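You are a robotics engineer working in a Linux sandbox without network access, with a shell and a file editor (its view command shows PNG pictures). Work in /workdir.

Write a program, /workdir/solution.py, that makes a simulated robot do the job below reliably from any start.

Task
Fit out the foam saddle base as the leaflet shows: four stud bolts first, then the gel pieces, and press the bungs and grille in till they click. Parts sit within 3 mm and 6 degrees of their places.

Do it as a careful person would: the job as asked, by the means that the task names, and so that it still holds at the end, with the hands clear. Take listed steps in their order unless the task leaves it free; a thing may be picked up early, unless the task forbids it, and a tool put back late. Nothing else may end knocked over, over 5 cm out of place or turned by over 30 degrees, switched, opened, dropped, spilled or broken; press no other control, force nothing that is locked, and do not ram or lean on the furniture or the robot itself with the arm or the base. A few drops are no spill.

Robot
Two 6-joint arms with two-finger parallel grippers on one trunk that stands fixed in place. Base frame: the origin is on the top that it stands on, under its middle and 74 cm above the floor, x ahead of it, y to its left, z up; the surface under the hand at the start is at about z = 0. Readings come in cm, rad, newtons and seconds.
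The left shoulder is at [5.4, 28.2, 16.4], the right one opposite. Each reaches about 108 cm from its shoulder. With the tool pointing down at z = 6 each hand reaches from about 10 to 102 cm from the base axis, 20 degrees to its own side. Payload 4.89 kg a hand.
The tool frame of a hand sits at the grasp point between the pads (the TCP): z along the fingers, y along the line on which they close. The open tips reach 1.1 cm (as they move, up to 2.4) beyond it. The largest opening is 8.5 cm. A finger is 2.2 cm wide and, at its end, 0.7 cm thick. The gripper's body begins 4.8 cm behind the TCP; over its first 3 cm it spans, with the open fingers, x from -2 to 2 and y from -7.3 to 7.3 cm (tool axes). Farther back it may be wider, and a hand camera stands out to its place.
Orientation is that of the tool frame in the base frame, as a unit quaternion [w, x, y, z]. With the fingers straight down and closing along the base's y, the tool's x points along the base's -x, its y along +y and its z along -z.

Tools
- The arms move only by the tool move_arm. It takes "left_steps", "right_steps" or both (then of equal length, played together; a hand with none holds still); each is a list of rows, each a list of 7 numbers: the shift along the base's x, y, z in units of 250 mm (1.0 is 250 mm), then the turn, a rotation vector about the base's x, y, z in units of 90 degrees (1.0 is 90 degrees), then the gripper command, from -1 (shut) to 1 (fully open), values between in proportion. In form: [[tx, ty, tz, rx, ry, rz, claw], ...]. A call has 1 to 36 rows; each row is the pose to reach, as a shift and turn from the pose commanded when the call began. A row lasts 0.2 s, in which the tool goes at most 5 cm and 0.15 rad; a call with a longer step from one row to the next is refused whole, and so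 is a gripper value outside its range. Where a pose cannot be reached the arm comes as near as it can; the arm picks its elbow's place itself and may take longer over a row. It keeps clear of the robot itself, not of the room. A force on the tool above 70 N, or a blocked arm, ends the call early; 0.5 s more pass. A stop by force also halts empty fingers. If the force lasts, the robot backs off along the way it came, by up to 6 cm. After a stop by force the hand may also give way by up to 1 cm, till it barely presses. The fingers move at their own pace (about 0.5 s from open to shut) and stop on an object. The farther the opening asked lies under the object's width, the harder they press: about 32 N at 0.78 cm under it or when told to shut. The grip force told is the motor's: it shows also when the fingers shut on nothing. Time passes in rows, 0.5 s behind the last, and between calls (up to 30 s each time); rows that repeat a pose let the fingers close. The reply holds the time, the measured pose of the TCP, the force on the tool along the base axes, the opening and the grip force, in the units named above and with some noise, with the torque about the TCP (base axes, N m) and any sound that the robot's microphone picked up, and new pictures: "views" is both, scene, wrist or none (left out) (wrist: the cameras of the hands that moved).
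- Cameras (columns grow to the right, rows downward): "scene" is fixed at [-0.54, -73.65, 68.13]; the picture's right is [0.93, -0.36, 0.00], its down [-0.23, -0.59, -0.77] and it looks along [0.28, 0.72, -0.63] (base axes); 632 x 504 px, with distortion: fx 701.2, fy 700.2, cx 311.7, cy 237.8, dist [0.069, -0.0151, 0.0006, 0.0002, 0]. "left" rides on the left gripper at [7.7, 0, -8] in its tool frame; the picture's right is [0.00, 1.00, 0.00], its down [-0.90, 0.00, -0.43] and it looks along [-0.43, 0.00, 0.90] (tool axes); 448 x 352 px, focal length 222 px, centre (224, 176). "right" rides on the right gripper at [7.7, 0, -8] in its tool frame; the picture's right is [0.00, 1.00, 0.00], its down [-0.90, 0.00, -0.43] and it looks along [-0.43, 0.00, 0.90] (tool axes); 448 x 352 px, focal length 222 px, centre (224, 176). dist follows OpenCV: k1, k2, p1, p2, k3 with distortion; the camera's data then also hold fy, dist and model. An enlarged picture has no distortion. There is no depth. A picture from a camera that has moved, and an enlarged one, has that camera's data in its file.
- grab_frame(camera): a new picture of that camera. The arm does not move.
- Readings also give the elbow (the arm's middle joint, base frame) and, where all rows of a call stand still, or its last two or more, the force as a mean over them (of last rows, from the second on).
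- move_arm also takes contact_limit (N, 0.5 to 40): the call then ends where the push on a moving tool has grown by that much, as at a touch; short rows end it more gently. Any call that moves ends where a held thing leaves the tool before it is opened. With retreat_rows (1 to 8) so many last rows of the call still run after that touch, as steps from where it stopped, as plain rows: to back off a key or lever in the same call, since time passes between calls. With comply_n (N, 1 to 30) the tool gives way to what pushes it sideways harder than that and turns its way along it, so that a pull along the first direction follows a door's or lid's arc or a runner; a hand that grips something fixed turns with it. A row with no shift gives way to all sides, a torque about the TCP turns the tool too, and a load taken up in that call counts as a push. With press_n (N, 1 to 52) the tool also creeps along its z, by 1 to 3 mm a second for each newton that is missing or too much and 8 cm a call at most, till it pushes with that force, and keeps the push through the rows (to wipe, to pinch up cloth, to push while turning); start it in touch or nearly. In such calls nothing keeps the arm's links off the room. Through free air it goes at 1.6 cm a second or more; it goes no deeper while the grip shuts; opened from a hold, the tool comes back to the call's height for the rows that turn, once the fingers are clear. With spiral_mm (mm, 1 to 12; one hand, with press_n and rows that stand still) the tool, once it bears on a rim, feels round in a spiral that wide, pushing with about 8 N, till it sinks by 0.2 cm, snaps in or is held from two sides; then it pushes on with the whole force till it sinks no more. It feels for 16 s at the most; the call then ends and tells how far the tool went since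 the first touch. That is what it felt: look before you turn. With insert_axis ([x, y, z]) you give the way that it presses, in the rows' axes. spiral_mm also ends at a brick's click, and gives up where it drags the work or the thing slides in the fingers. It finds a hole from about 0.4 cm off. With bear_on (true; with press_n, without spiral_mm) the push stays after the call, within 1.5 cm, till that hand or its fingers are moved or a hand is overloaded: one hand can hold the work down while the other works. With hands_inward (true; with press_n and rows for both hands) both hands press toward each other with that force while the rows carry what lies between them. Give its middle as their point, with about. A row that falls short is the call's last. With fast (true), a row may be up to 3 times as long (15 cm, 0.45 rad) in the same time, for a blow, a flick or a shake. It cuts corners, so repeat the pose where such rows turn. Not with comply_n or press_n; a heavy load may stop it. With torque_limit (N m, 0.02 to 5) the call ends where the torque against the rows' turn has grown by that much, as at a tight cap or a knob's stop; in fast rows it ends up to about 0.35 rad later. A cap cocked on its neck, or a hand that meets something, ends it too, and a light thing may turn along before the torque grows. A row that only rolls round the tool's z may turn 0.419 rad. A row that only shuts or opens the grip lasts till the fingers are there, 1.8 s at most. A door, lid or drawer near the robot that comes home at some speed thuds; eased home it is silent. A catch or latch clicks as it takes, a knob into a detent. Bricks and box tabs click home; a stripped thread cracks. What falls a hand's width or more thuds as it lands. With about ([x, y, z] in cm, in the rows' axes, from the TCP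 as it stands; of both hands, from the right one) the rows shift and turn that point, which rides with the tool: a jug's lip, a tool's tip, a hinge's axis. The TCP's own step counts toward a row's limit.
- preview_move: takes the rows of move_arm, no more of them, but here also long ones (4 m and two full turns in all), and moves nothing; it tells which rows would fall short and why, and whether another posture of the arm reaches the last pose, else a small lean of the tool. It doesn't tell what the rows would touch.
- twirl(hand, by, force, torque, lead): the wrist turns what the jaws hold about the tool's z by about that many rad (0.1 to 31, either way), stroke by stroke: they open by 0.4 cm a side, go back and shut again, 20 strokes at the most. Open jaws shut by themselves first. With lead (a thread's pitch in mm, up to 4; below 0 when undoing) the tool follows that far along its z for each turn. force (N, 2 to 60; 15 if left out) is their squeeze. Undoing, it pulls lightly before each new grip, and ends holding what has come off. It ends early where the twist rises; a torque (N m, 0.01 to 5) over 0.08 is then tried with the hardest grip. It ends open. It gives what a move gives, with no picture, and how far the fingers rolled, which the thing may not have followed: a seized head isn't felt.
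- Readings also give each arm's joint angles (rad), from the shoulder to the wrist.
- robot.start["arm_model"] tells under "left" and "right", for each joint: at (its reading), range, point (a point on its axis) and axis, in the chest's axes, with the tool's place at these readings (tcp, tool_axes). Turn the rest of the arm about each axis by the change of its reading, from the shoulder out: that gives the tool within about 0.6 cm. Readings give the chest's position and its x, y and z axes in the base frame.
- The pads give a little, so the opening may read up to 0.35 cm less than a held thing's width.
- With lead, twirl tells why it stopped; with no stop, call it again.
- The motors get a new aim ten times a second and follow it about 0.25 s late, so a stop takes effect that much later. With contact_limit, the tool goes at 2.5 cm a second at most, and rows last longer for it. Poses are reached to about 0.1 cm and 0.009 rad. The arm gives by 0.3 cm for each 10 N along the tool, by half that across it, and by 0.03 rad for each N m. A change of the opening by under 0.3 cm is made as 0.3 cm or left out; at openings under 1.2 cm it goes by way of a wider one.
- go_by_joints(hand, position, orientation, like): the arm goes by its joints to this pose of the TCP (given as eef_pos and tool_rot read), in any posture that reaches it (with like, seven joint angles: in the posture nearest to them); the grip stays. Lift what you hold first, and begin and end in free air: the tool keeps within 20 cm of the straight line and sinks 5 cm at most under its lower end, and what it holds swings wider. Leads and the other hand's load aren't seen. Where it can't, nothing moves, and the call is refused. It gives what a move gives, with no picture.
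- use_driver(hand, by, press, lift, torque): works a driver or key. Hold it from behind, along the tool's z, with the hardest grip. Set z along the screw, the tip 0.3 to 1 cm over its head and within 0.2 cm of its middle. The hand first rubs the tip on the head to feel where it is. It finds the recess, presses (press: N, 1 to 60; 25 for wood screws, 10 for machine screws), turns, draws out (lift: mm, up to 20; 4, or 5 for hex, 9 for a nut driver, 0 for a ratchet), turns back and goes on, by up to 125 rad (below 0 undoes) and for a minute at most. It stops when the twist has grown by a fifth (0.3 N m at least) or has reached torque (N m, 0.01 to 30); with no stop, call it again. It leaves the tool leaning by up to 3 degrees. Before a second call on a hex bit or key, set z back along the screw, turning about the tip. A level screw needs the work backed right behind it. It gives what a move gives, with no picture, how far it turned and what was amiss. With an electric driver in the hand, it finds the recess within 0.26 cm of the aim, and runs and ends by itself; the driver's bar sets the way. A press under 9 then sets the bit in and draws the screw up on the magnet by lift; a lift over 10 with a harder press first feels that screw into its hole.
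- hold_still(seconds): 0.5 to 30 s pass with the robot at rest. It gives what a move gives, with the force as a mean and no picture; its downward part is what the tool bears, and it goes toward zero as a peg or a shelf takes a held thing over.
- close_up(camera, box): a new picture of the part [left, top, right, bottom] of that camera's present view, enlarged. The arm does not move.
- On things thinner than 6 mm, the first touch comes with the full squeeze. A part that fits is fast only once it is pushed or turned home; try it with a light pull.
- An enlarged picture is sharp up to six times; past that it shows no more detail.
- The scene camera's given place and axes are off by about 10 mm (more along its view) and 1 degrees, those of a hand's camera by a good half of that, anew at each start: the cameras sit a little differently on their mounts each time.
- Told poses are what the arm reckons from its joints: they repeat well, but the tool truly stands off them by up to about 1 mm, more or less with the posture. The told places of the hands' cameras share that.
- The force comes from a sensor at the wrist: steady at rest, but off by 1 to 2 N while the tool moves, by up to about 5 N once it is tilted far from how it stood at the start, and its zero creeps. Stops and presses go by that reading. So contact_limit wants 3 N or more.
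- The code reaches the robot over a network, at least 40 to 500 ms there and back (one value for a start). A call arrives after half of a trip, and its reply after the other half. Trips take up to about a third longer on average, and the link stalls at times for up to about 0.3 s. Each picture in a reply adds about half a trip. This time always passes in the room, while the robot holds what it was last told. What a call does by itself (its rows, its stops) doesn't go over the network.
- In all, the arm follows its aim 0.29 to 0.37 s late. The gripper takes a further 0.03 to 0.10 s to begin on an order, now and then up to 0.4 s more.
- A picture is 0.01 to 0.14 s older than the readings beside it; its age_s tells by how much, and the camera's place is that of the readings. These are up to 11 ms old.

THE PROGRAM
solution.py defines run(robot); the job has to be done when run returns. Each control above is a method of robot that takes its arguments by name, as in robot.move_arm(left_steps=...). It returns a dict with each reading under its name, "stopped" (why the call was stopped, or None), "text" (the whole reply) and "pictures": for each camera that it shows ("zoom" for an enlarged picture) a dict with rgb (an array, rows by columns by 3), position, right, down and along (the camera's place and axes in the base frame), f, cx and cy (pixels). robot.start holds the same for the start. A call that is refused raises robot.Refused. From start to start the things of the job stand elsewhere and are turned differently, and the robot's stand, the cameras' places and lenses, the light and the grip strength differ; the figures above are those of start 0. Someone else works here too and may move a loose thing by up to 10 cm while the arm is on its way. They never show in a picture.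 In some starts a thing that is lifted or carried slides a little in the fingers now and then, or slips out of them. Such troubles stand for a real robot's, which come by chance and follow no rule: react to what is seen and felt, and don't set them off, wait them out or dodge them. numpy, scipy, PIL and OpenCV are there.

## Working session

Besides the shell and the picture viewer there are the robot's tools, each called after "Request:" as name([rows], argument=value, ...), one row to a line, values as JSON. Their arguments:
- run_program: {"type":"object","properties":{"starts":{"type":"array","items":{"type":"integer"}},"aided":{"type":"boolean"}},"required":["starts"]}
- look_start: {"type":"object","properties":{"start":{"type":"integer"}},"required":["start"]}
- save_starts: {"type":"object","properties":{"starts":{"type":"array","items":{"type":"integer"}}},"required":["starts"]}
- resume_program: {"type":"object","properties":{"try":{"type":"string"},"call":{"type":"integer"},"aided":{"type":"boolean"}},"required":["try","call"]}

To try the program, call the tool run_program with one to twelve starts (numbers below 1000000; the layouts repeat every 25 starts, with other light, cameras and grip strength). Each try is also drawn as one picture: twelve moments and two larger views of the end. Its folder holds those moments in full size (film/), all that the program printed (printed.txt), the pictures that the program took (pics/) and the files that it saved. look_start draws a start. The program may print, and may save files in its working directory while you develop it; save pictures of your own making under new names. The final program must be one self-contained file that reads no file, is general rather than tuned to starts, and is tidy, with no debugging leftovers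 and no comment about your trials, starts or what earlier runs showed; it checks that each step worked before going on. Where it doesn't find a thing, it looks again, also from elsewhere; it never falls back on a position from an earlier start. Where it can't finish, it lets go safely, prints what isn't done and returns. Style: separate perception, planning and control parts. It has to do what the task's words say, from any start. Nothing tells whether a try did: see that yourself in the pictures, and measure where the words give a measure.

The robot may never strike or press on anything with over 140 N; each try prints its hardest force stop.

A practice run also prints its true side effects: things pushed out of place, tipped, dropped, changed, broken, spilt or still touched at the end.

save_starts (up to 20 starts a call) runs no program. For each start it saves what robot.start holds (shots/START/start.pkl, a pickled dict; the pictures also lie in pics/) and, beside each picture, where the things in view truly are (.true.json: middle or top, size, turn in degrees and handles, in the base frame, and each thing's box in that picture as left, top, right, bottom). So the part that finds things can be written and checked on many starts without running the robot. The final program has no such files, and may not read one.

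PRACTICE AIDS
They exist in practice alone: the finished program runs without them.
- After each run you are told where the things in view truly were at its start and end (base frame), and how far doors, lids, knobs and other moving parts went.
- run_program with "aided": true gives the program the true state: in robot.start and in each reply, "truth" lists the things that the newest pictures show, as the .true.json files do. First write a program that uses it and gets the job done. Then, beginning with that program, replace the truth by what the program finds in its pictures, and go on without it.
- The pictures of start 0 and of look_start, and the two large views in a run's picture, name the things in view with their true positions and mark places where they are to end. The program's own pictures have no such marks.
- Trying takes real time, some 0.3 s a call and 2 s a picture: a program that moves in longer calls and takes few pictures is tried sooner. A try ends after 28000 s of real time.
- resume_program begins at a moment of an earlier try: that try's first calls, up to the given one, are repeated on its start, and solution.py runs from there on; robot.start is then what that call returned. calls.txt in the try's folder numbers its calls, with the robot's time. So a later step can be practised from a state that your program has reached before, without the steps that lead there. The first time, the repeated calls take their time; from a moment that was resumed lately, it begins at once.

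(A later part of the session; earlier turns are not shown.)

View /workdir/view/a.png

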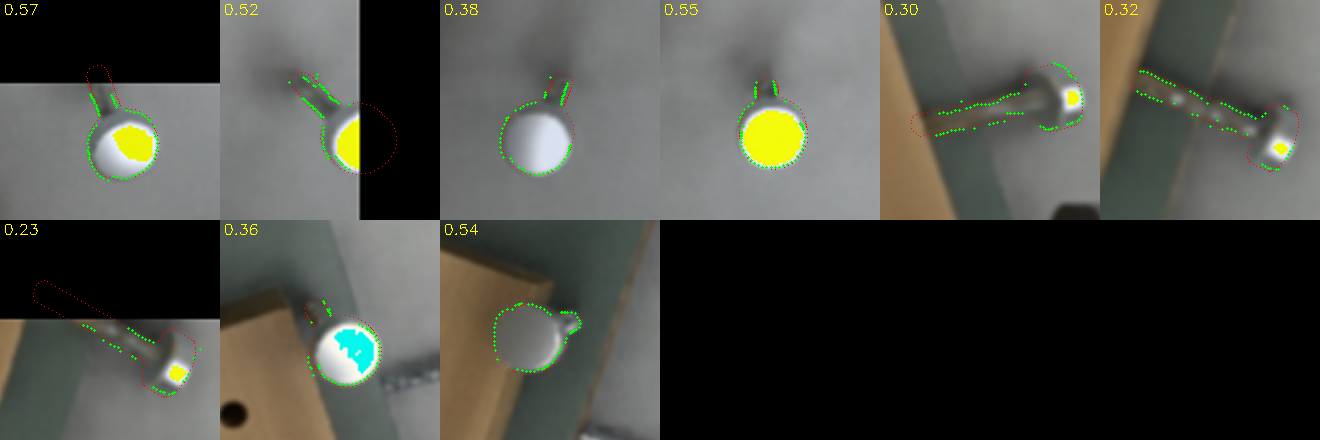

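```bash
cd /workdir && ls dev dev/src runs && cat dev/build.sh && cat dev/src/00_head.py dev/src/10_models.py
```

```text
dev:
build.sh
cal.pkl
fit1.py
fit2.py
fit3.py
geo.py
lg.py
lib0.py
mont.py
shape.py
spy.py
src
survey.py
t2.py
t3.py
t_cal.py
t_sv.py
tail_a.py
tail_b.py
tail_c.py
x1.npy

dev/src:
00_head.py
10_models.py
15_terrain.py
20_picture.py
22_edges.py
24_saddle.py
26_parts.py
28_checks.py
30_motion.py
32_grasps.py
40_arm.py

runs:
002_start1
004_start0
005_start11
006_start1
007_start1
007_start13
007_start17
007_start23
008_start11
008_start6
009_start11
009_start6
010_start11
010_start6
011_start1
011_start13
011_start17
011_start23
011_start43
011_start5
011_start59
011_start7
012_start0
#!/bin/bash
# usage: build.sh [tail.py]
cd /workdir; cat dev/src/*.py $@ > solution.py; python3 -c "import solution"
"""Fit out the foam saddle base: stud bolts, gel pads and strips, then bungs and grille.

Lengths are in cm, angles in rad, forces in N.  Poses are 4 x 4 matrices in the base frame.
The file has five parts: geometry, models, perception, planning and control.
"""
from dataclasses import dataclass, replace
from itertools import product

import cv2
import numpy as np
from numpy.linalg import inv, norm
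from scipy.spatial.transform import Rotation

# ======================================================================================
# Geometry
# ======================================================================================

X, Y, Z = np.eye(3)
DOWN = np.diag([-1.0, 1.0, -1.0])  # the tool pointing down, camera toward the robot


def turn(vector):
    return cv2.Rodrigues(np.asarray(vector, float))[0]


def turn_vector(rotation):
    return Rotation.from_matrix(rotation).as_rotvec()


def turn_between(a, b):
    """The shortest rotation that takes the unit vector a to b."""
    axis = np.cross(a, b)
    return turn(axis / max(norm(axis), 1e-9) * np.arctan2(norm(axis), a @ b))


def frame(rotation=np.eye(3), position=(0.0, 0.0, 0.0)):
    pose = np.eye(4)
    pose[:3, :3], pose[:3, 3] = rotation, position
    return pose


def flat(x, y, z, yaw=0.0):
    return frame(turn(Z * yaw), (x, y, z))


def shifted(pose, shift):
    return frame(pose[:3, :3], pose[:3, 3] + shift)


def nudged(pose, step):
    """The pose after a shift step[:3] and a turn step[3:], both in its own axes."""
    return pose @ frame(turn(step[3:]), step[:3])


def step_between(a, b):
    """The step for which nudged(a, step) is b."""
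    change = inv(a) @ b
    return np.r_[change[:3, 3], turn_vector(change[:3, :3])]


def place(pose, points):
    return np.asarray(points, float) @ pose[:3, :3].T + pose[:3, 3]


def unit(vectors):
    return vectors / np.maximum(norm(vectors, axis=-1, keepdims=True), 1e-9)


def wrap(angle):
    return (angle + np.pi) % (2 * np.pi) - np.pi


def bearing(vector):
    return np.arctan2(vector[1], vector[0])


def angle_between(a, b):
    return np.arccos(np.clip(a @ b, -1, 1))


def egg(half_length, half_width, taper=0.0, corners=32):
    t = np.arange(corners) * 2 * np.pi / corners
    return np.c_[half_length * np.cos(t), half_width * np.sin(t) * (1 - taper * np.cos(t))]


def disc(radius):
    return egg(radius, radius)


def stadium(length, width):
    t = np.linspace(-np.pi / 2, np.pi / 2, 9)
    end = np.c_[length - width + width * np.cos(t), width * np.sin(t)] / 2
    return np.r_[end, -end]


def rectangle(x0, x1, y0, y1):
    return np.array([[x0, y0], [x1, y0], [x1, y1], [x0, y1]], float)


def at_height(outline, z):
    return np.c_[outline, np.full(len(outline), z)]


def box_points(xs, ys, zs, pitch):
    """Points about `pitch` apart on the faces of a box."""
    spans = np.array([xs, ys, zs], float)
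    axes = [np.linspace(a, b, int(np.ceil(abs(b - a) / pitch)) + 1) for a, b in spans]
    grid = np.stack(np.meshgrid(*axes), -1).reshape(-1, 3)
    return grid[(np.isclose(grid, spans[:, 0]) | np.isclose(grid, spans[:, 1])).any(1)]


def along_loop(loop, spacing):
    """Evenly spaced points on a closed polygon, and its direction at each."""
    sides = np.roll(loop, -1, 0) - loop
    lengths = norm(sides, axis=1)
    ends = np.cumsum(lengths)
    count = int(ends[-1] / spacing) + 1
    at = (np.arange(count) + 0.5) / count * ends[-1]
    side = np.searchsorted(ends, at)
    direction = unit(sides[side])
    return loop[side] + direction * (at - ends[side] + lengths[side])[:, None], direction


# ======================================================================================
# Models: the kit, the work board and the hand
# ======================================================================================

@dataclass(eq=False)
class Kind:
    """A sort of part.  Its frame is in the middle of its underside, x along it, z up."""
    name: str
    colour: str
    length: float
    width: float
    height: float
    solids: list          # convex pieces, as corner points
    seatings: int         # ways round that it fits its seat; 0 if it is round
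    grip: tuple           # the point that is to lie between the fingers
    guided: float = 0.75  # its recess guides it from this far above its place
    clicks: bool = False
    marks: tuple = ()     # outlines that show on its top alone

    @property
    def corners(self):
        return np.vstack(self.solids)

    @property
    def core(self):
        """Points well inside it."""
        return np.vstack([0.6 * solid[::3] + 0.4 * solid.mean(0) for solid in self.solids])

    def middle(self, pose):
        return place(pose, Z * self.height / 2)


def prism(outline, profile):
    """Corners of a solid whose outline(inset) is stacked at the (height, inset) pairs."""
    return np.vstack([at_height(outline(inset), z) for z, inset in profile])


def pad_outline(inset):
    return egg(3.8 - inset, 2.5 - inset, 0.18, 20)


def strip_outline(inset):
    return stadium(5.3 - 2 * inset, 1.9 - 2 * inset)


def grille_outline(inset):
    return stadium(6.5 - 2 * inset, 2.1 - 2 * inset)


def bung_outline(inset):
    return disc(1.19 - inset)


GEL_PROFILE = [(0, 0.14), (0.15, 0), (1.2, 0), (1.49, 0.12), (1.6, 0.4)]
BUNG_PROFILE = [(0, 0.14), (0.15, 0), (1.48, 0), (1.565, 0.035), (1.6, 0.12)]
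GRILLE_PROFILE = [(0, 0.15), (0.15, 0), (1.56, 0), (1.6, 0.04)]
GRILLE_SLOTS = [at_height(rectangle(x - 0.14, x + 0.14, -0.59, 0.59), 1.6)
                for x in np.linspace(-2.11, 2.11, 8)]
BOLT_HEAD = prism(disc, [(4.0, 0.86), (4.03, 0.893), (4.61, 0.893), (4.7, 0.8)])
BOLT_SHANK = prism(disc, [(0, 0.19), (0.1, 0.298), (4.1, 0.298)])

BOLT = Kind("stud bolt", "metal", 1.8, 1.8, 4.7, [BOLT_HEAD, BOLT_SHANK],
            seatings=0, grip=(0, 0, 4.35), guided=3.4)
PAD = Kind("large gel pad", "blue", 7.6, 5.0, 1.6, [prism(pad_outline, GEL_PROFILE)],
           seatings=1, grip=(-0.6, 0, 1.05))
STRIP = Kind("slim gel strip", "blue", 5.3, 1.9, 1.6, [prism(strip_outline, GEL_PROFILE)],
             seatings=2, grip=(0, 0, 1.05))
BUNG = Kind("bung", "orange", 2.38, 2.38, 1.6, [prism(bung_outline, BUNG_PROFILE)],
            seatings=0, grip=(0, 0, 1.2), clicks=True)
GRILLE = Kind("grille", "black", 6.5, 2.1, 1.6, [prism(grille_outline, GRILLE_PROFILE)],
              seatings=2, grip=(0, 0, 1.2), clicks=True, marks=GRILLE_SLOTS)
KINDS = [BOLT, PAD, STRIP, BUNG, GRILLE]

# The saddle frame lies in the flat top of the base, with x toward its nose.
SADDLE_TOP, BOARD_TOP = 7.5, 1.2                   # over the table
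POCKET_DEPTH, BORE_DEPTH, PLAY = 1.0, 1.9, 0.07
BORE_RADIUS = 0.96
FOAM_TINT = np.array([1.176, 1.054, 0.77])


@dataclass(eq=False)
class Seat:
    """Where a part belongs, and the rim of its recess, in the saddle frame."""
    name: str
    kind: Kind
    pose: np.ndarray
    rim: np.ndarray


def bore(where, x, y):
    return Seat(f"{where} {BOLT.name}", BOLT, flat(x, y, -BORE_DEPTH - BOLT_HEAD[:, 2].min()),
                at_height(disc(BORE_RADIUS) + (x, y), -POCKET_DEPTH))


def pocket(where, kind, outline, x, y, degrees=0):
    pose = flat(x, y, -POCKET_DEPTH, np.radians(degrees))
    return Seat(f"{where} {kind.name}", kind, pose,
                place(pose, at_height(outline(-PLAY), POCKET_DEPTH)))


SEATS = [  # in the order of the work
    bore("right", -7.2, -5.2), bore("left", -7.2, 5.2),
    bore("front nose", 11.2, 0), bore("rear nose", 7.0, 0),
    pocket("left", PAD, pad_outline, -6.2, 5.2), pocket("right", PAD, pad_outline, -6.2, -5.2),
    pocket("left", STRIP, strip_outline, 1.39, 3.7, -26),
    pocket("right", STRIP, strip_outline, 1.39, -3.7, 26),
    pocket("front", BUNG, bung_outline, 11.2, 0), pocket("rear", BUNG, bung_outline, 7.0, 0),
    pocket("vent", GRILLE, grille_outline, -3.9, 0)]
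RIMS = [seat.rim for seat in SEATS if seat.kind is not BOLT or seat.pose[0, 3] < 0]

SADDLE_SIDE = np.array([(-12.3, 3.0), (-11.8, 6.0), (-10.5, 8.3), (-8.5, 9.9), (-6.0, 10.45),
                        (-3.5, 9.9), (-1.0, 8.7), (2.0, 6.8), (5.0, 5.2), (8.0, 4.3),
                        (11.0, 3.8), (13.0, 3.1), (14.2, 2.0), (14.75, 0.7)])
SADDLE_OUTLINE = np.r_[SADDLE_SIDE, SADDLE_SIDE[::-1] * (1, -1)]
BOARD_OUTLINE = rectangle(-15.5, 16.5, -31, 31)
RACK_OUTLINE, RACK_TOP = rectangle(-13.5, -3.5, 16.5, 26.5), 3.5
PEGS = [(x, side * y) for x, y in [(-11.6, 8.8), (-0.6, 9.6), (11.4, 4.6)] for side in (1, -1)]
PEG_RADIUS, PEG_TOP = 0.75, 4.6
LEAFLET_FOOT, LEAFLET_SLOPE, LEAFLET_TOP = 18.0, 1.75, 27.0

UPPER_ARM, FOREARM, WRIST_OFFSET, WRIST_LENGTH, HAND_LENGTH = 42.5, 39.2, 13.4, 10.0, 24.2
LINK_RADIUS, PLINTH_RADIUS, PLINTH_TOP = 6.5, 8.5, 24.0
TRUNK = at_height(disc(7) + (1, 0), 60)
FULL_OPENING, FINGER_HALF_WIDTH = 8.5, 1.1
RELEASE = 0.8   # how much wider than a part the fingers open to let it go
CAMERA_TILT = np.radians(25.48)
CAMERA_MOUNT = frame(turn(-Y * CAMERA_TILT) @ turn(Z * np.pi / 2), (7.68, 0, -8.0))


def tip_reach(opening):
    """How far the finger tips stand beyond the TCP; they swing on parallel links."""
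    return np.sqrt(5.75 ** 2 - (opening / 2 - 0.55) ** 2) - 3.3


def finger_boxes(opening):
    """The fingers as boxes (x span, y span, z span) in the tool frame, tips first."""
    tip, half = tip_reach(opening), opening / 2
    shapes = [(FINGER_HALF_WIDTH, half, half + 0.75, tip - 1.7, tip),
              (FINGER_HALF_WIDTH, half, half + 1.6, tip - 3.8, tip - 1.7),
              (2.0, half, min(half + 4.5, 7.3), -4.8, tip - 3.8),
              (2.0, 0, 7.3, -8.0, -4.8)]
    return [((-x, x), (side * y0, side * y1), (z0, z1))
            for x, y0, y1, z0, z1 in shapes for side in (1, -1)]


BODY_BOXES = [((-4.2, 4.2), (-4.8, 4.8), (-29, -7.8)), ((4.2, 10.5), (-2.6, 2.6), (-14, -6.8))]
```

```bash
cd /workdir && cat dev/src/15_terrain.py dev/src/20_picture.py dev/src/22_edges.py
```

```text
@dataclass(eq=False)
class Part:
    """A loose part as it was last seen."""
    kind: Kind
    pose: np.ndarray
    quality: float = 1.0

    @property
    def middle(self):
        return self.kind.middle(self.pose)

    @property
    def solids(self):
        return [place(self.pose, solid) for solid in self.kind.solids]

    @property
    def upright(self):
        return self.pose[2, 2] > 0.8

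    def overlaps(self, other):
        mine, theirs = (place(p.pose, np.linspace((0, 0, 0.5), p.kind.grip, 5)) for p in (self, other))
        reach = 0.7 if self.kind is BOLT else 0.8 * self.kind.width
        return norm(mine[:, None] - theirs, axis=2).min() < reach or norm(mine[-1] - theirs[-1]) < 1.5


LEVELS = (SADDLE_TOP, SADDLE_TOP - POCKET_DEPTH, RACK_TOP, BOARD_TOP, 0.0)


class Terrain:
    """A height map of the table with the board, the saddle, the leaflet and given solids."""
    PITCH, CORNER, CELLS = 0.1, np.array([-50.0, -75.0]), (1500, 1000)

    def __init__(self, saddle, solids=()):
        self.saddle, self.to_saddle = saddle, inv(saddle)
        self.map = np.zeros(self.CELLS, np.float32)
        ahead = self.CORNER[0] + self.PITCH * np.arange(self.CELLS[1]) - LEAFLET_FOOT
        self.raise_to(rectangle(LEAFLET_FOOT, 50, -36, 36), 1.0)
        self.map *= np.clip(1 + ahead * LEAFLET_SLOPE, 0, LEAFLET_TOP).astype(np.float32)
        self.raise_to(BOARD_OUTLINE, BOARD_TOP)
        self.raise_to(RACK_OUTLINE, RACK_TOP)
        for peg in PEGS:
            self.raise_to(disc(PEG_RADIUS) + peg, PEG_TOP)
        self.raise_to(SADDLE_OUTLINE, SADDLE_TOP)
        for seat in SEATS:
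            cv2.fillPoly(self.map, [self.cells(seat.rim)], SADDLE_TOP - POCKET_DEPTH)
        for solid in solids:
            outline = cv2.convexHull(place(self.to_saddle, solid)[:, :2].astype(np.float32))
            self.raise_to(outline[:, 0], solid[:, 2].max())
        self.widened = {0: self.map}

    @classmethod
    def unseen(cls):
        """The table before it has been looked at: the leaflet might stand anywhere."""
        terrain = cls(np.eye(4))
        terrain.map[:] = LEAFLET_TOP
        return terrain

    def cells(self, local):
        cells = ((local[..., :2] - self.CORNER) / self.PITCH).round().astype(np.int32)
        return np.clip(cells, 0, np.array(self.CELLS[::-1], np.int32) - 1)

    def raise_to(self, outline, z):
        cells = self.cells(outline)
        (left, top), (right, bottom) = cells.min(0), cells.max(0) + 1
        patch = self.map[top:bottom, left:right]
        shape = cv2.fillPoly(np.zeros_like(patch), [cells - cells.min(0)], float(z))
        np.maximum(patch, shape, out=patch)

    def height(self, points, radius=0):
        """The greatest height within a radius of each point."""
        if radius not in self.widened:
            size = 2 * round(radius / self.PITCH) + 1
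            brush = cv2.getStructuringElement(cv2.MORPH_ELLIPSE, (size, size))
            self.widened[radius] = cv2.dilate(self.map, brush)
        cells = self.cells(place(self.to_saddle, points))
        return self.widened[radius][cells[..., 1], cells[..., 0]]

    def clearance(self, points, radius=0):
        return (points[..., 2] - self.height(points, radius)).min()

    def bears(self, part):
        """Whether a part could rest where it seems to be: neither sunk in nor afloat."""
        core = place(part.pose, part.kind.core)
        return ((core[:, 2] > self.height(core) - 0.1).mean() > 0.6
                and self.clearance(np.vstack(part.solids), 0.2) < 0.7)

    def hides(self, points, camera):
        """Which points cannot be seen from the camera's position."""
        steps = np.array([0.1, 0.7, 1.5, 2.5, 4, 6, 9, 13])[:, None, None]
        way = points + unit(camera - points) * steps
        return (way[..., 2] < self.height(way) - 0.25).any(0)

    def in_work_area(self, point):
        x, y, _ = place(self.to_saddle, point)
        return (-40 < x < LEAFLET_FOOT + (12 if abs(y) > 36 else 0.5) and abs(y) < 58
                and self.height(point) < SADDLE_TOP + 4)

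    def levels_near(self, point):
        heights = self.height(point + at_height(np.r_[disc(1.5), disc(4)], 0))
        return [level for level in LEVELS if (abs(heights - level) < 0.05).any()]

    def under(self, picture, pixel, lift):
        """The point on a pixel's ray that lies `lift` over the terrain."""
        for level in LEVELS:
            point = picture.on_level(pixel, level + lift)[0]
            if self.height(point) > level - 0.05:
                break
        return point


# ======================================================================================
# Perception
# ======================================================================================

def read_image(image, pixels):
    """Bilinear samples of an image at an (n, m, 2) array of pixel positions."""
    return cv2.remap(image, pixels.astype(np.float32), None, cv2.INTER_LINEAR,
                     borderMode=cv2.BORDER_REPLICATE)


class Camera:
    """What is known of a hand camera."""

    def __init__(self, mount):
        self.mount = mount        # its told pose on the tool
        self.eye = np.eye(4)      # its true pose, seen from the told one
        self.gain = np.ones(3)    # takes out its colour cast


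class Picture:
    """A hand camera's picture with its geometry."""

    def __init__(self, data, camera, opening):
        axes = Rotation.from_matrix(np.c_[data["right"], data["down"], data["along"]])
        self.told = frame(axes.as_matrix(), data["position"])
        self.pose = self.told @ camera.eye
        self.tool = self.told @ inv(camera.mount)
        self.focal = data["f"]
        self.centre = np.array([data["cx"], data["cy"]]) - 0.5
        self.rgb = cv2.GaussianBlur(np.float32(data["rgb"] * camera.gain), (0, 0), 0.8)
        self.size = np.array(self.rgb.shape[1::-1])
        boxes = [place(self.tool, list(product(*box))) for box in finger_boxes(opening)]
        self.fingers = self.cover(boxes, 2 + int(self.focal / 200))

    def project(self, points, camera=None):
        camera = self.pose if camera is None else camera
        local = (points - camera[:3, 3]) @ camera[:3, :3]
        return local[..., :2] / np.maximum(local[..., 2:], 0.1) * self.focal + self.centre

    def on_level(self, pixels, z):
        """Where the rays through these pixels meet the level z."""
        rays = at_height((np.atleast_2d(pixels) - self.centre) / self.focal, 1.0)
        rays = rays @ self.pose[:3, :3].T
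        return self.pose[:3, 3] + rays * (z - self.pose[2, 3]) / np.minimum(rays[:, 2:], -0.05)

    def scale(self, point):
        """Pixels per cm at a point."""
        return self.focal / max((point - self.pose[:3, 3]) @ self.pose[:3, 2], 0.1)

    @property
    def table_scale(self):
        return self.focal * max(-self.pose[2, 2], 0.7) / max(self.pose[2, 3] - 2, 10)

    def cover(self, solids, margin=0):
        """Mask of what these convex solids cover."""
        mask = np.zeros(self.rgb.shape[:2], np.uint8)
        for solid in solids:
            pixels = np.clip(self.project(solid), -9000, 9000).round().astype(np.int32)
            cv2.fillConvexPoly(mask, cv2.convexHull(pixels), 1)
        return cv2.dilate(mask, np.ones((2 * margin + 1,) * 2, np.uint8)).astype(bool)

    def shows(self, pixels, hidden):
        """Which pixel positions are inside the picture and outside the mask `hidden`."""
        column, row = np.moveaxis(np.clip(pixels, 0, self.size - 1).round().astype(int), -1, 0)
        return ((pixels > 3) & (pixels < self.size - 4)).all(-1) & ~hidden[row, column]


def ramp(values, none, full):
    return np.clip((values - none) / (full - none), 0, 1).astype(np.float32)


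def likeness(picture, colour):
    """How much each pixel looks like this material, from 0 to 1."""
    red, green, blue = np.moveaxis(picture.rgb, 2, 0)
    warm, reddish = (red - blue) / (red + blue + 10), (red - green) / (red + green + 10)
    grey = picture.rgb.mean(2)
    if colour == "blue":
        return ramp(-warm, 0.08, 0.42)
    if colour == "orange":
        return ramp(reddish, 0.12, 0.3)
    if colour == "foam":
        return ramp(warm, 0.07, 0.15) * ramp(warm, 0.5, 0.4) * ramp(grey, 40, 60)
    greenish = (2 * green - red - blue) / (2 * green + red + blue + 10)
    neutral = ramp(abs(warm), 0.2, 0.1)
    if colour == "metal":
        return neutral * ramp(greenish, 0.042, 0.022) * ramp(grey, 40, 60)
    shade = grey / np.percentile(grey, 60)
    return neutral * np.maximum(ramp(shade, 1.0, 0.7) * ramp(greenish, 0.035, 0.015),
                                ramp(shade, 0.45, 0.3))


def grain(picture):
    """The usual colour change from one pixel to the next where there is no edge."""
    return float(np.median(norm(np.diff(picture.rgb[::4], axis=1), axis=2))) + 0.15


def find_edges(image, pixels, normals, reach, floor):
    """Distance along each outward normal to the outline that the image shows near there.

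    A one-channel image must fall across the outline; a colour image need only change.
    Of several clear edges the nearer and outer one wins.  Also tells where one was found.
    """
    steps = np.arange(-np.ceil(reach) - 1, np.ceil(reach) + 1.1, 0.5)
    profile = read_image(image, pixels[:, None] + normals[:, None] * steps[:, None])
    change = profile[:, :-2] - profile[:, 2:]
    strength = norm(change, axis=2) if change.ndim == 3 else change
    before, here, after = strength[:, :-2], strength[:, 1:-1], strength[:, 2:]
    steps = steps[2:-2]
    peaks = (here >= before) & (here > after) & (here > floor)
    clear = np.maximum(0.25 * here.max(1, keepdims=True), floor)
    merit = peaks * here / (abs(here) + clear) * np.exp(-0.5 * (steps / reach - 0.25) ** 2)
    best = np.arange(len(pixels)), merit.argmax(1)
    bend = np.minimum(before[best] - 2 * here[best] + after[best], -1e-6)
    return steps[best[1]] + np.clip((before[best] - after[best]) / bend, -1, 1) / 4, peaks[best]


def change_across(image, pixels, ways):
    before, after = read_image(image, np.array([pixels - 1.5 * ways, pixels + 1.5 * ways]))
    return norm((after - before).reshape(len(pixels), -1), axis=1)


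@dataclass
class Edges:
    """Model points paired with the picture's edges that they should lie on."""
    picture: Picture
    points: np.ndarray
    pixels: np.ndarray
    normals: np.ndarray
    sought: int

    @classmethod
    def search(cls, picture, image, floor, reach, points, pixels, normals):
        if not len(points):
            return cls(picture, points, pixels, normals, 0)
        offsets, found = find_edges(image, pixels, normals, reach, floor)
        pixels = pixels + normals * offsets[:, None]
        across, along = (change_across(image, pixels, way)
                         for way in (normals, normals[:, ::-1] * (1, -1)))
        found &= along < 0.5 * across
        return cls(picture, points[found], pixels[found], normals[found], len(points))

    def misses(self, pose, camera=None):
        seen = self.picture.project(place(pose, self.points), camera)
        return ((seen - self.pixels) * self.normals).sum(1)


def robust_step(misses, size, spread, prior):
    """The step that makes misses(step) small, ignoring outliers, and prior(step) small."""
    probes = np.eye(size) * 1e-4
    step = np.zeros(size)
    (miss, slope), (pull, pull_slope) = [
        (f(step), np.transpose([f(probe) - f(step) for probe in probes]) / 1e-4)
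        for f in (misses, prior)]
    for width in (3 * spread, 2 * spread, spread, spread):
        weighted = slope.T / (1 + ((miss + slope @ step) / width) ** 2)
        step = -np.linalg.solve(weighted @ slope + pull_slope.T @ pull_slope,
                                weighted @ miss + pull_slope.T @ pull)
    return step


def fit_pose(pose, edges, spread, expected, slack):
    """The pose that fits the edges best and is within about `slack` of the expected one."""
    step = robust_step(lambda s: np.concatenate([e.misses(nudged(pose, s)) for e in edges]),
                       6, spread, lambda s: step_between(expected, nudged(pose, s)) / slack)
    return nudged(pose, step)


def agreement(pose, edges, tolerance):
    """The share of the sought points that lie on an edge, if each view may be a little off."""
    hits = 0
    for view in edges:
        misses = view.misses(pose)
        shift = robust_step(lambda s: misses + view.normals @ s, 2, tolerance, lambda s: s)
        hits += np.exp(-((misses + view.normals @ shift) / tolerance) ** 2).sum()
    return hits / max(sum(view.sought for view in edges), 30)
```

```bash
cd /workdir && cat dev/src/24_saddle.py dev/src/26_parts.py dev/src/28_checks.py
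```

```text
def loop_edges(picture, pose, loops, spacing, reach, hidden):
    """The edges near closed loops at a pose, outside the mask `hidden`."""
    samples = [along_loop(loop, spacing) for loop in loops]
    points, directions = (np.vstack(each) for each in zip(*samples))
    pixels = picture.project(place(pose, points))
    ahead = unit(picture.project(place(pose, points + 0.01 * directions)) - pixels)
    normals, seen = ahead[:, ::-1] * (-1, 1), picture.shows(pixels, hidden)
    return Edges.search(picture, picture.rgb, 3 * grain(picture), reach,
                        points[seen], pixels[seen], normals[seen])


def fit_saddle(picture, saddle, reaches, slack, rims=RIMS, covering=()):
    """The saddle's pose refined on the rims of its recesses, and how well they agree."""
    expected, hidden = saddle, picture.fingers | picture.cover(covering, 3)
    for reach in reaches:
        edges = [loop_edges(picture, saddle, rims, 0.18, reach, hidden)]
        saddle = fit_pose(saddle, edges, reach / 4, expected, np.array(slack))
    return saddle, agreement(saddle, edges, 1.2)


def snap_saddle(picture, guess):
    """Fit the saddle from a guess that may be a cm or two off."""
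    slack = (2, 2, 0.5, 0.005, 0.005, 0.1)
    fits = [fit_saddle(picture, guess @ flat(x, y, 0), (8, 6, 4, 3, 2), slack)
            for x, y in product((0, -0.9, 0.9), repeat=2)]
    return max(fits, key=lambda fit: fit[1])


def blobs(mask, least):
    """The pixel positions of each patch of the mask with at least so many pixels."""
    count, labels, stats, _ = cv2.connectedComponentsWithStats(mask.astype(np.uint8))
    return [np.argwhere(labels == i)[:, ::-1] for i in range(1, count)
            if stats[i, cv2.CC_STAT_AREA] >= least]


def footprint(picture, pixels, z):
    """Middle, heading, length and width of a patch, laid out on the level z."""
    hull = picture.on_level(cv2.convexHull(pixels.astype(np.float32))[:, 0], z)[:, :2]
    m = cv2.moments(hull.astype(np.float32))
    yaw = 0.5 * np.arctan2(2 * m["mu11"], m["mu20"] - m["mu02"])
    length, width = np.ptp(hull @ turn(Z * yaw)[:2, :2], axis=0)
    return np.r_[np.array([m["m10"], m["m01"]]) / max(m["m00"], 1e-6), z], yaw, length, width


def find_saddle(picture):
    """The saddle's pose in a picture from high above, or None."""
    foam = (likeness(picture, "foam") > 0.5).astype(np.uint8)
    warmth = (picture.rgb[..., 0] - picture.rgb[..., 2]) * foam
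    for least in (0, 25, 40, 55):
        mask = cv2.morphologyEx((warmth > least).astype(np.uint8), cv2.MORPH_OPEN, np.ones((3, 3)))
        for pixels in blobs(mask, 1200):
            middle, yaw, length, width = footprint(picture, pixels, SADDLE_TOP)
            if 21 < length < 33 and 15 < width < 26:
                for way in (0, np.pi):
                    saddle, quality = snap_saddle(picture, flat(*middle, yaw + way) @ flat(0.7, 0, 0))
                    if quality > 0.6:
                        return saddle
    return None


def levelled(saddle):
    return flat(*saddle[:3, 3], bearing(saddle[:3, 0]))


def calibrate(pictures, saddle):
    """The camera's offset on its mount and the saddle's pose, from views all round it."""
    views = []
    for picture in pictures:
        seen, quality = snap_saddle(picture, saddle)
        if quality > 0.55:
            views.append(loop_edges(picture, seen, RIMS, 0.18, 2, picture.fingers))
    if len(views) < 3:
        return None
    # Unknowns: the camera's offset, the saddle's, and the arm's small error in each view.
    slack = np.r_[2, 2, 2, 0.03, 0.03, 0.03, 5, 5, 0.01, 1e-5, 1e-5, 0.3,
                  np.tile([0.08] * 3 + [0.0005] * 3, len(views))]
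    saddle = flat(*saddle[:2, 3], SADDLE_TOP, bearing(saddle[:3, 0]))

    def misses(x):
        eye, base, *errors = x.reshape(-1, 6)
        return np.concatenate([v.misses(nudged(saddle, base), nudged(v.picture.told, eye + error))
                               for v, error in zip(views, errors)])

    x = np.zeros(len(slack))
    for spread in (20, 2, 0.5):
        x = x + robust_step(lambda s: misses(x + s), len(x), spread, lambda s: (x + s) / slack)
    if np.median(abs(misses(x))) > 0.8:
        return None
    return nudged(np.eye(4), x[:6]), nudged(saddle, x[6:12])


def white_balance(pictures, saddle):
    """The colour gains that give the bare foam its usual tint."""
    bare = place(saddle, at_height(disc(1.0) + (2.5, 0), 0))
    colour = np.median([read_image(p.rgb, p.project(bare)[None]) for p in pictures], (0, 1, 2))
    return np.clip(FOAM_TINT * colour.mean() / colour, 0.8, 1.25)


def silhouette(picture, solids, pose, spacing=0.12):
    """Points on the outline of convex solids at a pose, their pixels and outward normals."""
    hulls = []
    for solid in solids:
        corners = picture.project(place(pose, solid))
        order = cv2.convexHull(corners.astype(np.float32), returnPoints=False)[:, 0]
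        sides = unit(np.roll(corners[order], -1, 0) - corners[order])
        hulls.append((solid[order], corners[order], np.c_[sides[:, 1], -sides[:, 0]]))
    outlines = []
    for loop, _, _ in hulls:
        points, directions = along_loop(loop, spacing)
        pixels = picture.project(place(pose, points))
        ahead = unit(picture.project(place(pose, points + 0.01 * directions)) - pixels)
        outer = np.ones(len(points), bool)
        for other, corners, normals in hulls:
            if other is not loop:
                outer &= (pixels @ normals.T - (corners * normals).sum(1)).max(1) > 1
        outlines.append((points[outer], pixels[outer], np.c_[ahead[:, 1], -ahead[:, 0]][outer]))
    return [np.vstack(each) for each in zip(*outlines)]


class Tracker:
    """Fits the outline of one kind of part to a set of pictures."""

    def __init__(self, kind, pictures, terrain=None):
        self.kind, self.pictures, self.terrain = kind, pictures, terrain
        self.likeness = [likeness(p, kind.colour) for p in pictures]
        self.plain = [(p.rgb, 2.5 * grain(p)) for p in pictures]
        self.tinted = self.plain if kind.colour == "metal" else [(i, 0.06) for i in self.likeness]

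    def visible(self, picture, points):
        seen = picture.shows(picture.project(points), picture.fingers)
        return seen & ~self.terrain.hides(points, picture.pose[:3, 3]) if self.terrain else seen

    def edges(self, pose, reach, images):
        found = []
        for picture, (image, floor) in zip(self.pictures, images):
            points, pixels, normals = silhouette(picture, self.kind.solids, pose)
            seen = self.visible(picture, place(pose, points))
            span = np.clip(reach * picture.scale(pose[:3, 3]), 2, 60)
            found.append(Edges.search(picture, image, floor, span,
                                      points[seen], pixels[seen], normals[seen]))
        return found

    def filling(self, pose):
        """How much of the inside of the outline has the part's colour."""
        inside = place(pose, self.kind.core)
        samples = np.concatenate([
            read_image(image, picture.project(inside)[None])[0, self.visible(picture, inside)]
            for picture, image in zip(self.pictures, self.likeness)])
        return samples.mean() if len(samples) else 0.0

    def marking(self, pose):
        """Above 0 if the marks of the part's top show where they should, below if they don't."""
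        edges = [loop_edges(p, pose, self.kind.marks, 0.1, 2, p.fingers) for p in self.pictures
                 if self.kind.marks and unit(p.pose[:3, 3] - pose[:3, 3]) @ pose[:3, 2] > 0.3]
        return agreement(pose, edges, 1.0) - 0.3 if edges else 0.0

    def fit(self, pose, slack, coarse=(), fine=(0.12, 0.08, 0.05)):
        """The part found near a pose; the reaches say how far each round looks, in cm."""
        expected, slack = pose, np.array(slack)
        scale = np.median([p.scale(pose[:3, 3]) for p in self.pictures])
        for reaches, images in ((coarse, self.tinted), (fine, self.plain)):
            for reach in reaches:
                edges = self.edges(pose, reach, images)
                pose = fit_pose(pose, edges, max(reach * scale, 2) / 3, expected, slack)
        quality = agreement(pose, edges, 0.6 + 0.008 * scale) + 0.5 * self.marking(pose)
        return Part(self.kind, pose, float(quality * ramp(self.filling(pose), 0.15, 0.55)))


LYING_FLAT, LYING_ANYHOW = (1, 1, 0.02, 0.001, 0.001, 0.5), (1, 1, 0.3, 0.1, 0.1, 0.5)


def resting_on(kind, pose, level):
    return shifted(pose, Z * (level - place(pose, kind.corners)[:, 2].min()))


def about_middle(kind, rotation, middle):
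    return frame(rotation, middle - rotation[:, 2] * kind.height / 2)


def rest_turns(kind, yaw):
    """The ways in which a part may lie along a heading, the upright ones first."""
    if kind is BUNG:
        return [np.eye(3)] + [turn(Z * a) @ turn(Y * np.pi / 2) for a in np.arange(4) * np.pi / 4]
    if kind is PAD:
        return [turn(Z * (yaw + way)) @ turn(X * roll) for roll in (0, np.pi) for way in (0, np.pi)]
    return [turn(Z * yaw) @ turn(X * roll * np.pi / 2) for roll in (0, 1, -1, 2)]


def find_coloured(tracker, wanted):
    """Parts of a kind that stands out by its colour, at places where wanted(point) holds."""
    kind, parts = tracker.kind, []
    for picture, like in zip(tracker.pictures, tracker.likeness):
        scale = picture.table_scale
        brush = cv2.getStructuringElement(cv2.MORPH_ELLIPSE, (2 * int(0.2 * scale) + 1,) * 2)
        for level in (0.5, 0.95, 0.15):
            mask = ((like > level) & ~picture.fingers).astype(np.uint8)
            mask = cv2.morphologyEx(mask, cv2.MORPH_CLOSE, brush)
            for pixels in blobs(cv2.morphologyEx(mask, cv2.MORPH_OPEN, brush), scale ** 2):
                z = tracker.terrain.under(picture, pixels.mean(0), kind.height / 2)[2]
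                middle, yaw, length, width = footprint(picture, pixels, z)
                known = any(norm(middle - p.middle) < 1.8 and p.quality > 0.75 for p in parts)
                if (-1.3 < length - kind.length < 2.2 and -1.2 < width - kind.width < 1.8
                        and wanted(middle) and not known):
                    for rotation in rest_turns(kind, yaw):
                        pose = about_middle(kind, rotation, middle)
                        pose = resting_on(kind, pose, z - kind.height / 2)
                        parts += [tracker.fit(pose, slack, (0.6, 0.4, 0.3, 0.2), (0.2, 0.12, 0.08, 0.05))
                                  for slack in (LYING_FLAT, LYING_ANYHOW)]
    return parts


def edge_field(picture):
    """Edge direction as a doubled angle, at most 1 long however strong the edge is."""
    dx, dy = (cv2.Sobel(picture.rgb, cv2.CV_32F, *order) / 8 for order in ((1, 0), (0, 1)))
    blur = 0.07 * picture.table_scale
    doubled = cv2.GaussianBlur(np.dstack([(dx * dx - dy * dy).sum(2), 2 * (dx * dy).sum(2)]),
                               (0, 0), blur)
    energy = cv2.GaussianBlur((dx * dx + dy * dy).sum(2), (0, 0), blur) + (3 * grain(picture)) ** 2
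    return (doubled[..., 0] + 1j * doubled[..., 1]) / energy * ~picture.fingers


def glints(picture, metal, terrain):
    """Places where something small and colourless stands out from its surroundings."""
    scale = picture.table_scale
    around = cv2.medianBlur(picture.rgb.astype(np.uint8), min(2 * int(2.2 * scale) + 1, 201))
    mask = (norm(picture.rgb - around, axis=2) > 22) & (metal > 0.5) & ~picture.fingers
    return [terrain.under(picture, pixel, lift) for pixels in blobs(mask, 0.12 * scale ** 2)
            for pixel in pixels[len(pixels) // 8::max(int(scale ** 2), len(pixels) // 4)]
            for lift in (0.6, 2.3, 4.5)]


def standing_stances(levels):
    """Rotations and middle heights of a bolt that stands on its tip on one of these levels."""
    return [(np.eye(3), level + BOLT.height / 2) for level in {min(z, BOARD_TOP) for z in levels}]


def fallen_stances(levels):
    """The same for a bolt that stands on its head, lies, or leans over a step."""
    stances = []
    for level in levels:
        leans = [(81, 0.65)]
        if any(0.5 < other - level < 1.5 for other in levels):
            leans += [(105, 1.4), (65, 1.3)]
        stances += [(turn(X * np.pi), level + BOLT.height / 2)]
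        stances += [(turn(Z * yaw) @ turn(Y * np.radians(tilt)), level + height)
                    for tilt, height in leans for yaw in np.radians(range(0, 360, 9))]
    return stances


def slide_bolt(views, pose, shifts):
    """Of these shifts of a bolt, the one that best matches the views, with its score."""
    sums, weights = np.zeros((2, 2, len(shifts)))
    standing = pose[2, 2] > 0.9
    for picture, edges, metal in views:
        points, pixels, normals = silhouette(picture, BOLT.solids[:2 - standing], pose, 0.3)
        cores = place(pose, [BOLT.grip, Z * 2])
        slide = picture.project(cores[0] + shifts) - picture.project(cores[0])
        at = (np.r_[pixels, picture.project(cores)] + slide[:, None]).round().astype(int)
        inside = ((at >= 0) & (at < picture.size)).all(2)
        rows, columns = at[..., 1] * inside, at[..., 0] * inside
        match = (edges[rows, columns] * inside)[:, :-2] * (normals @ (1, -1j)) ** 2
        for i, piece in enumerate((points[:, 2] >= 4, points[:, 2] < 4)):
            sums[i] += match[:, piece].real.sum(1) * (0.3 + 0.7 * metal[rows, columns][:, i - 2])
            weights[i] += inside[:, :-2][:, piece].sum(1)
    scores = (sums / (weights + 8))[:2 - (abs(pose[2, 2]) > 0.9)].min(0)
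    return scores.max(), shifted(pose, shifts[scores.argmax()])


def find_bolts(tracker, wanted, stances):
    """Bolts, found by sliding their outline over the edges around each glint."""
    terrain, cell, guesses = tracker.terrain, 3.0, []
    views = [(p, edge_field(p), metal) for p, metal in zip(tracker.pictures, tracker.likeness)]
    cells = {tuple(np.round(spot[:2] / cell)) for picture, _, metal in views
             for spot in glints(picture, metal, terrain) if wanted(spot)}
    shifts = at_height(list(product(np.arange(-cell / 2, cell / 2, 0.15), repeat=2)), 0)
    for spot in (np.r_[np.array(index) * cell, 0] for index in sorted(cells)):
        corners = spot + shifts[::21] + Z * (terrain.height(spot) + 2)
        near = [view for view in views if tracker.visible(view[0], corners).any()]
        scored = [slide_bolt(near, about_middle(BOLT, rotation, spot + Z * height), shifts)
                  for rotation, height in stances(terrain.levels_near(spot))]
        scored = [guess for guess in scored if guess[0] > 0.15 and terrain.bears(Part(BOLT, guess[1]))]
        guesses += sorted(scored, key=lambda guess: -guess[0])[:3]
    parts = []
    for score, pose in sorted(guesses, key=lambda guess: -guess[0])[:30]:
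        tilt = 0.003 if pose[2, 2] > 0.9 else 0.1
        parts.append(tracker.fit(pose, (0.5, 0.5, 0.1, tilt, tilt, 0.01), (0.25, 0.2)))
        parts[-1].score = score
    return parts


def find_parts(kind, pictures, terrain, wanted, count, least):
    """Up to `count` parts of a kind at places where wanted(point) holds, the surest first."""
    def best_of(fits, quality):
        kept = []
        for part in sorted(fits, key=lambda p: -p.quality - 0.04 * p.upright):
            if (part.quality > quality and wanted(part.middle) and terrain.bears(part)
                    and not any(map(part.overlaps, kept))):
                kept.append(part)
        return kept[:count]

    tracker = Tracker(kind, pictures, terrain)
    if kind is not BOLT:
        return best_of(find_coloured(tracker, wanted), least)
    fits = find_bolts(tracker, wanted, standing_stances)
    if len(best_of(fits, 0.5)) < count:
        fits += find_bolts(tracker, wanted, fallen_stances)
    return best_of(fits, least)


def fit_held(picture, kind, hold, slack, coarse):
    """The part in the hand; the slack is in the tool's axes, about the point of grip."""
    pivot = frame(position=place(hold, kind.grip))
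    about_pivot = replace(kind, solids=[place(inv(pivot) @ hold, solid) for solid in kind.solids])
    fit = Tracker(about_pivot, [picture]).fit(picture.tool @ pivot, np.array(slack), coarse)
    return Part(kind, fit.pose @ inv(pivot) @ hold, fit.quality)
```

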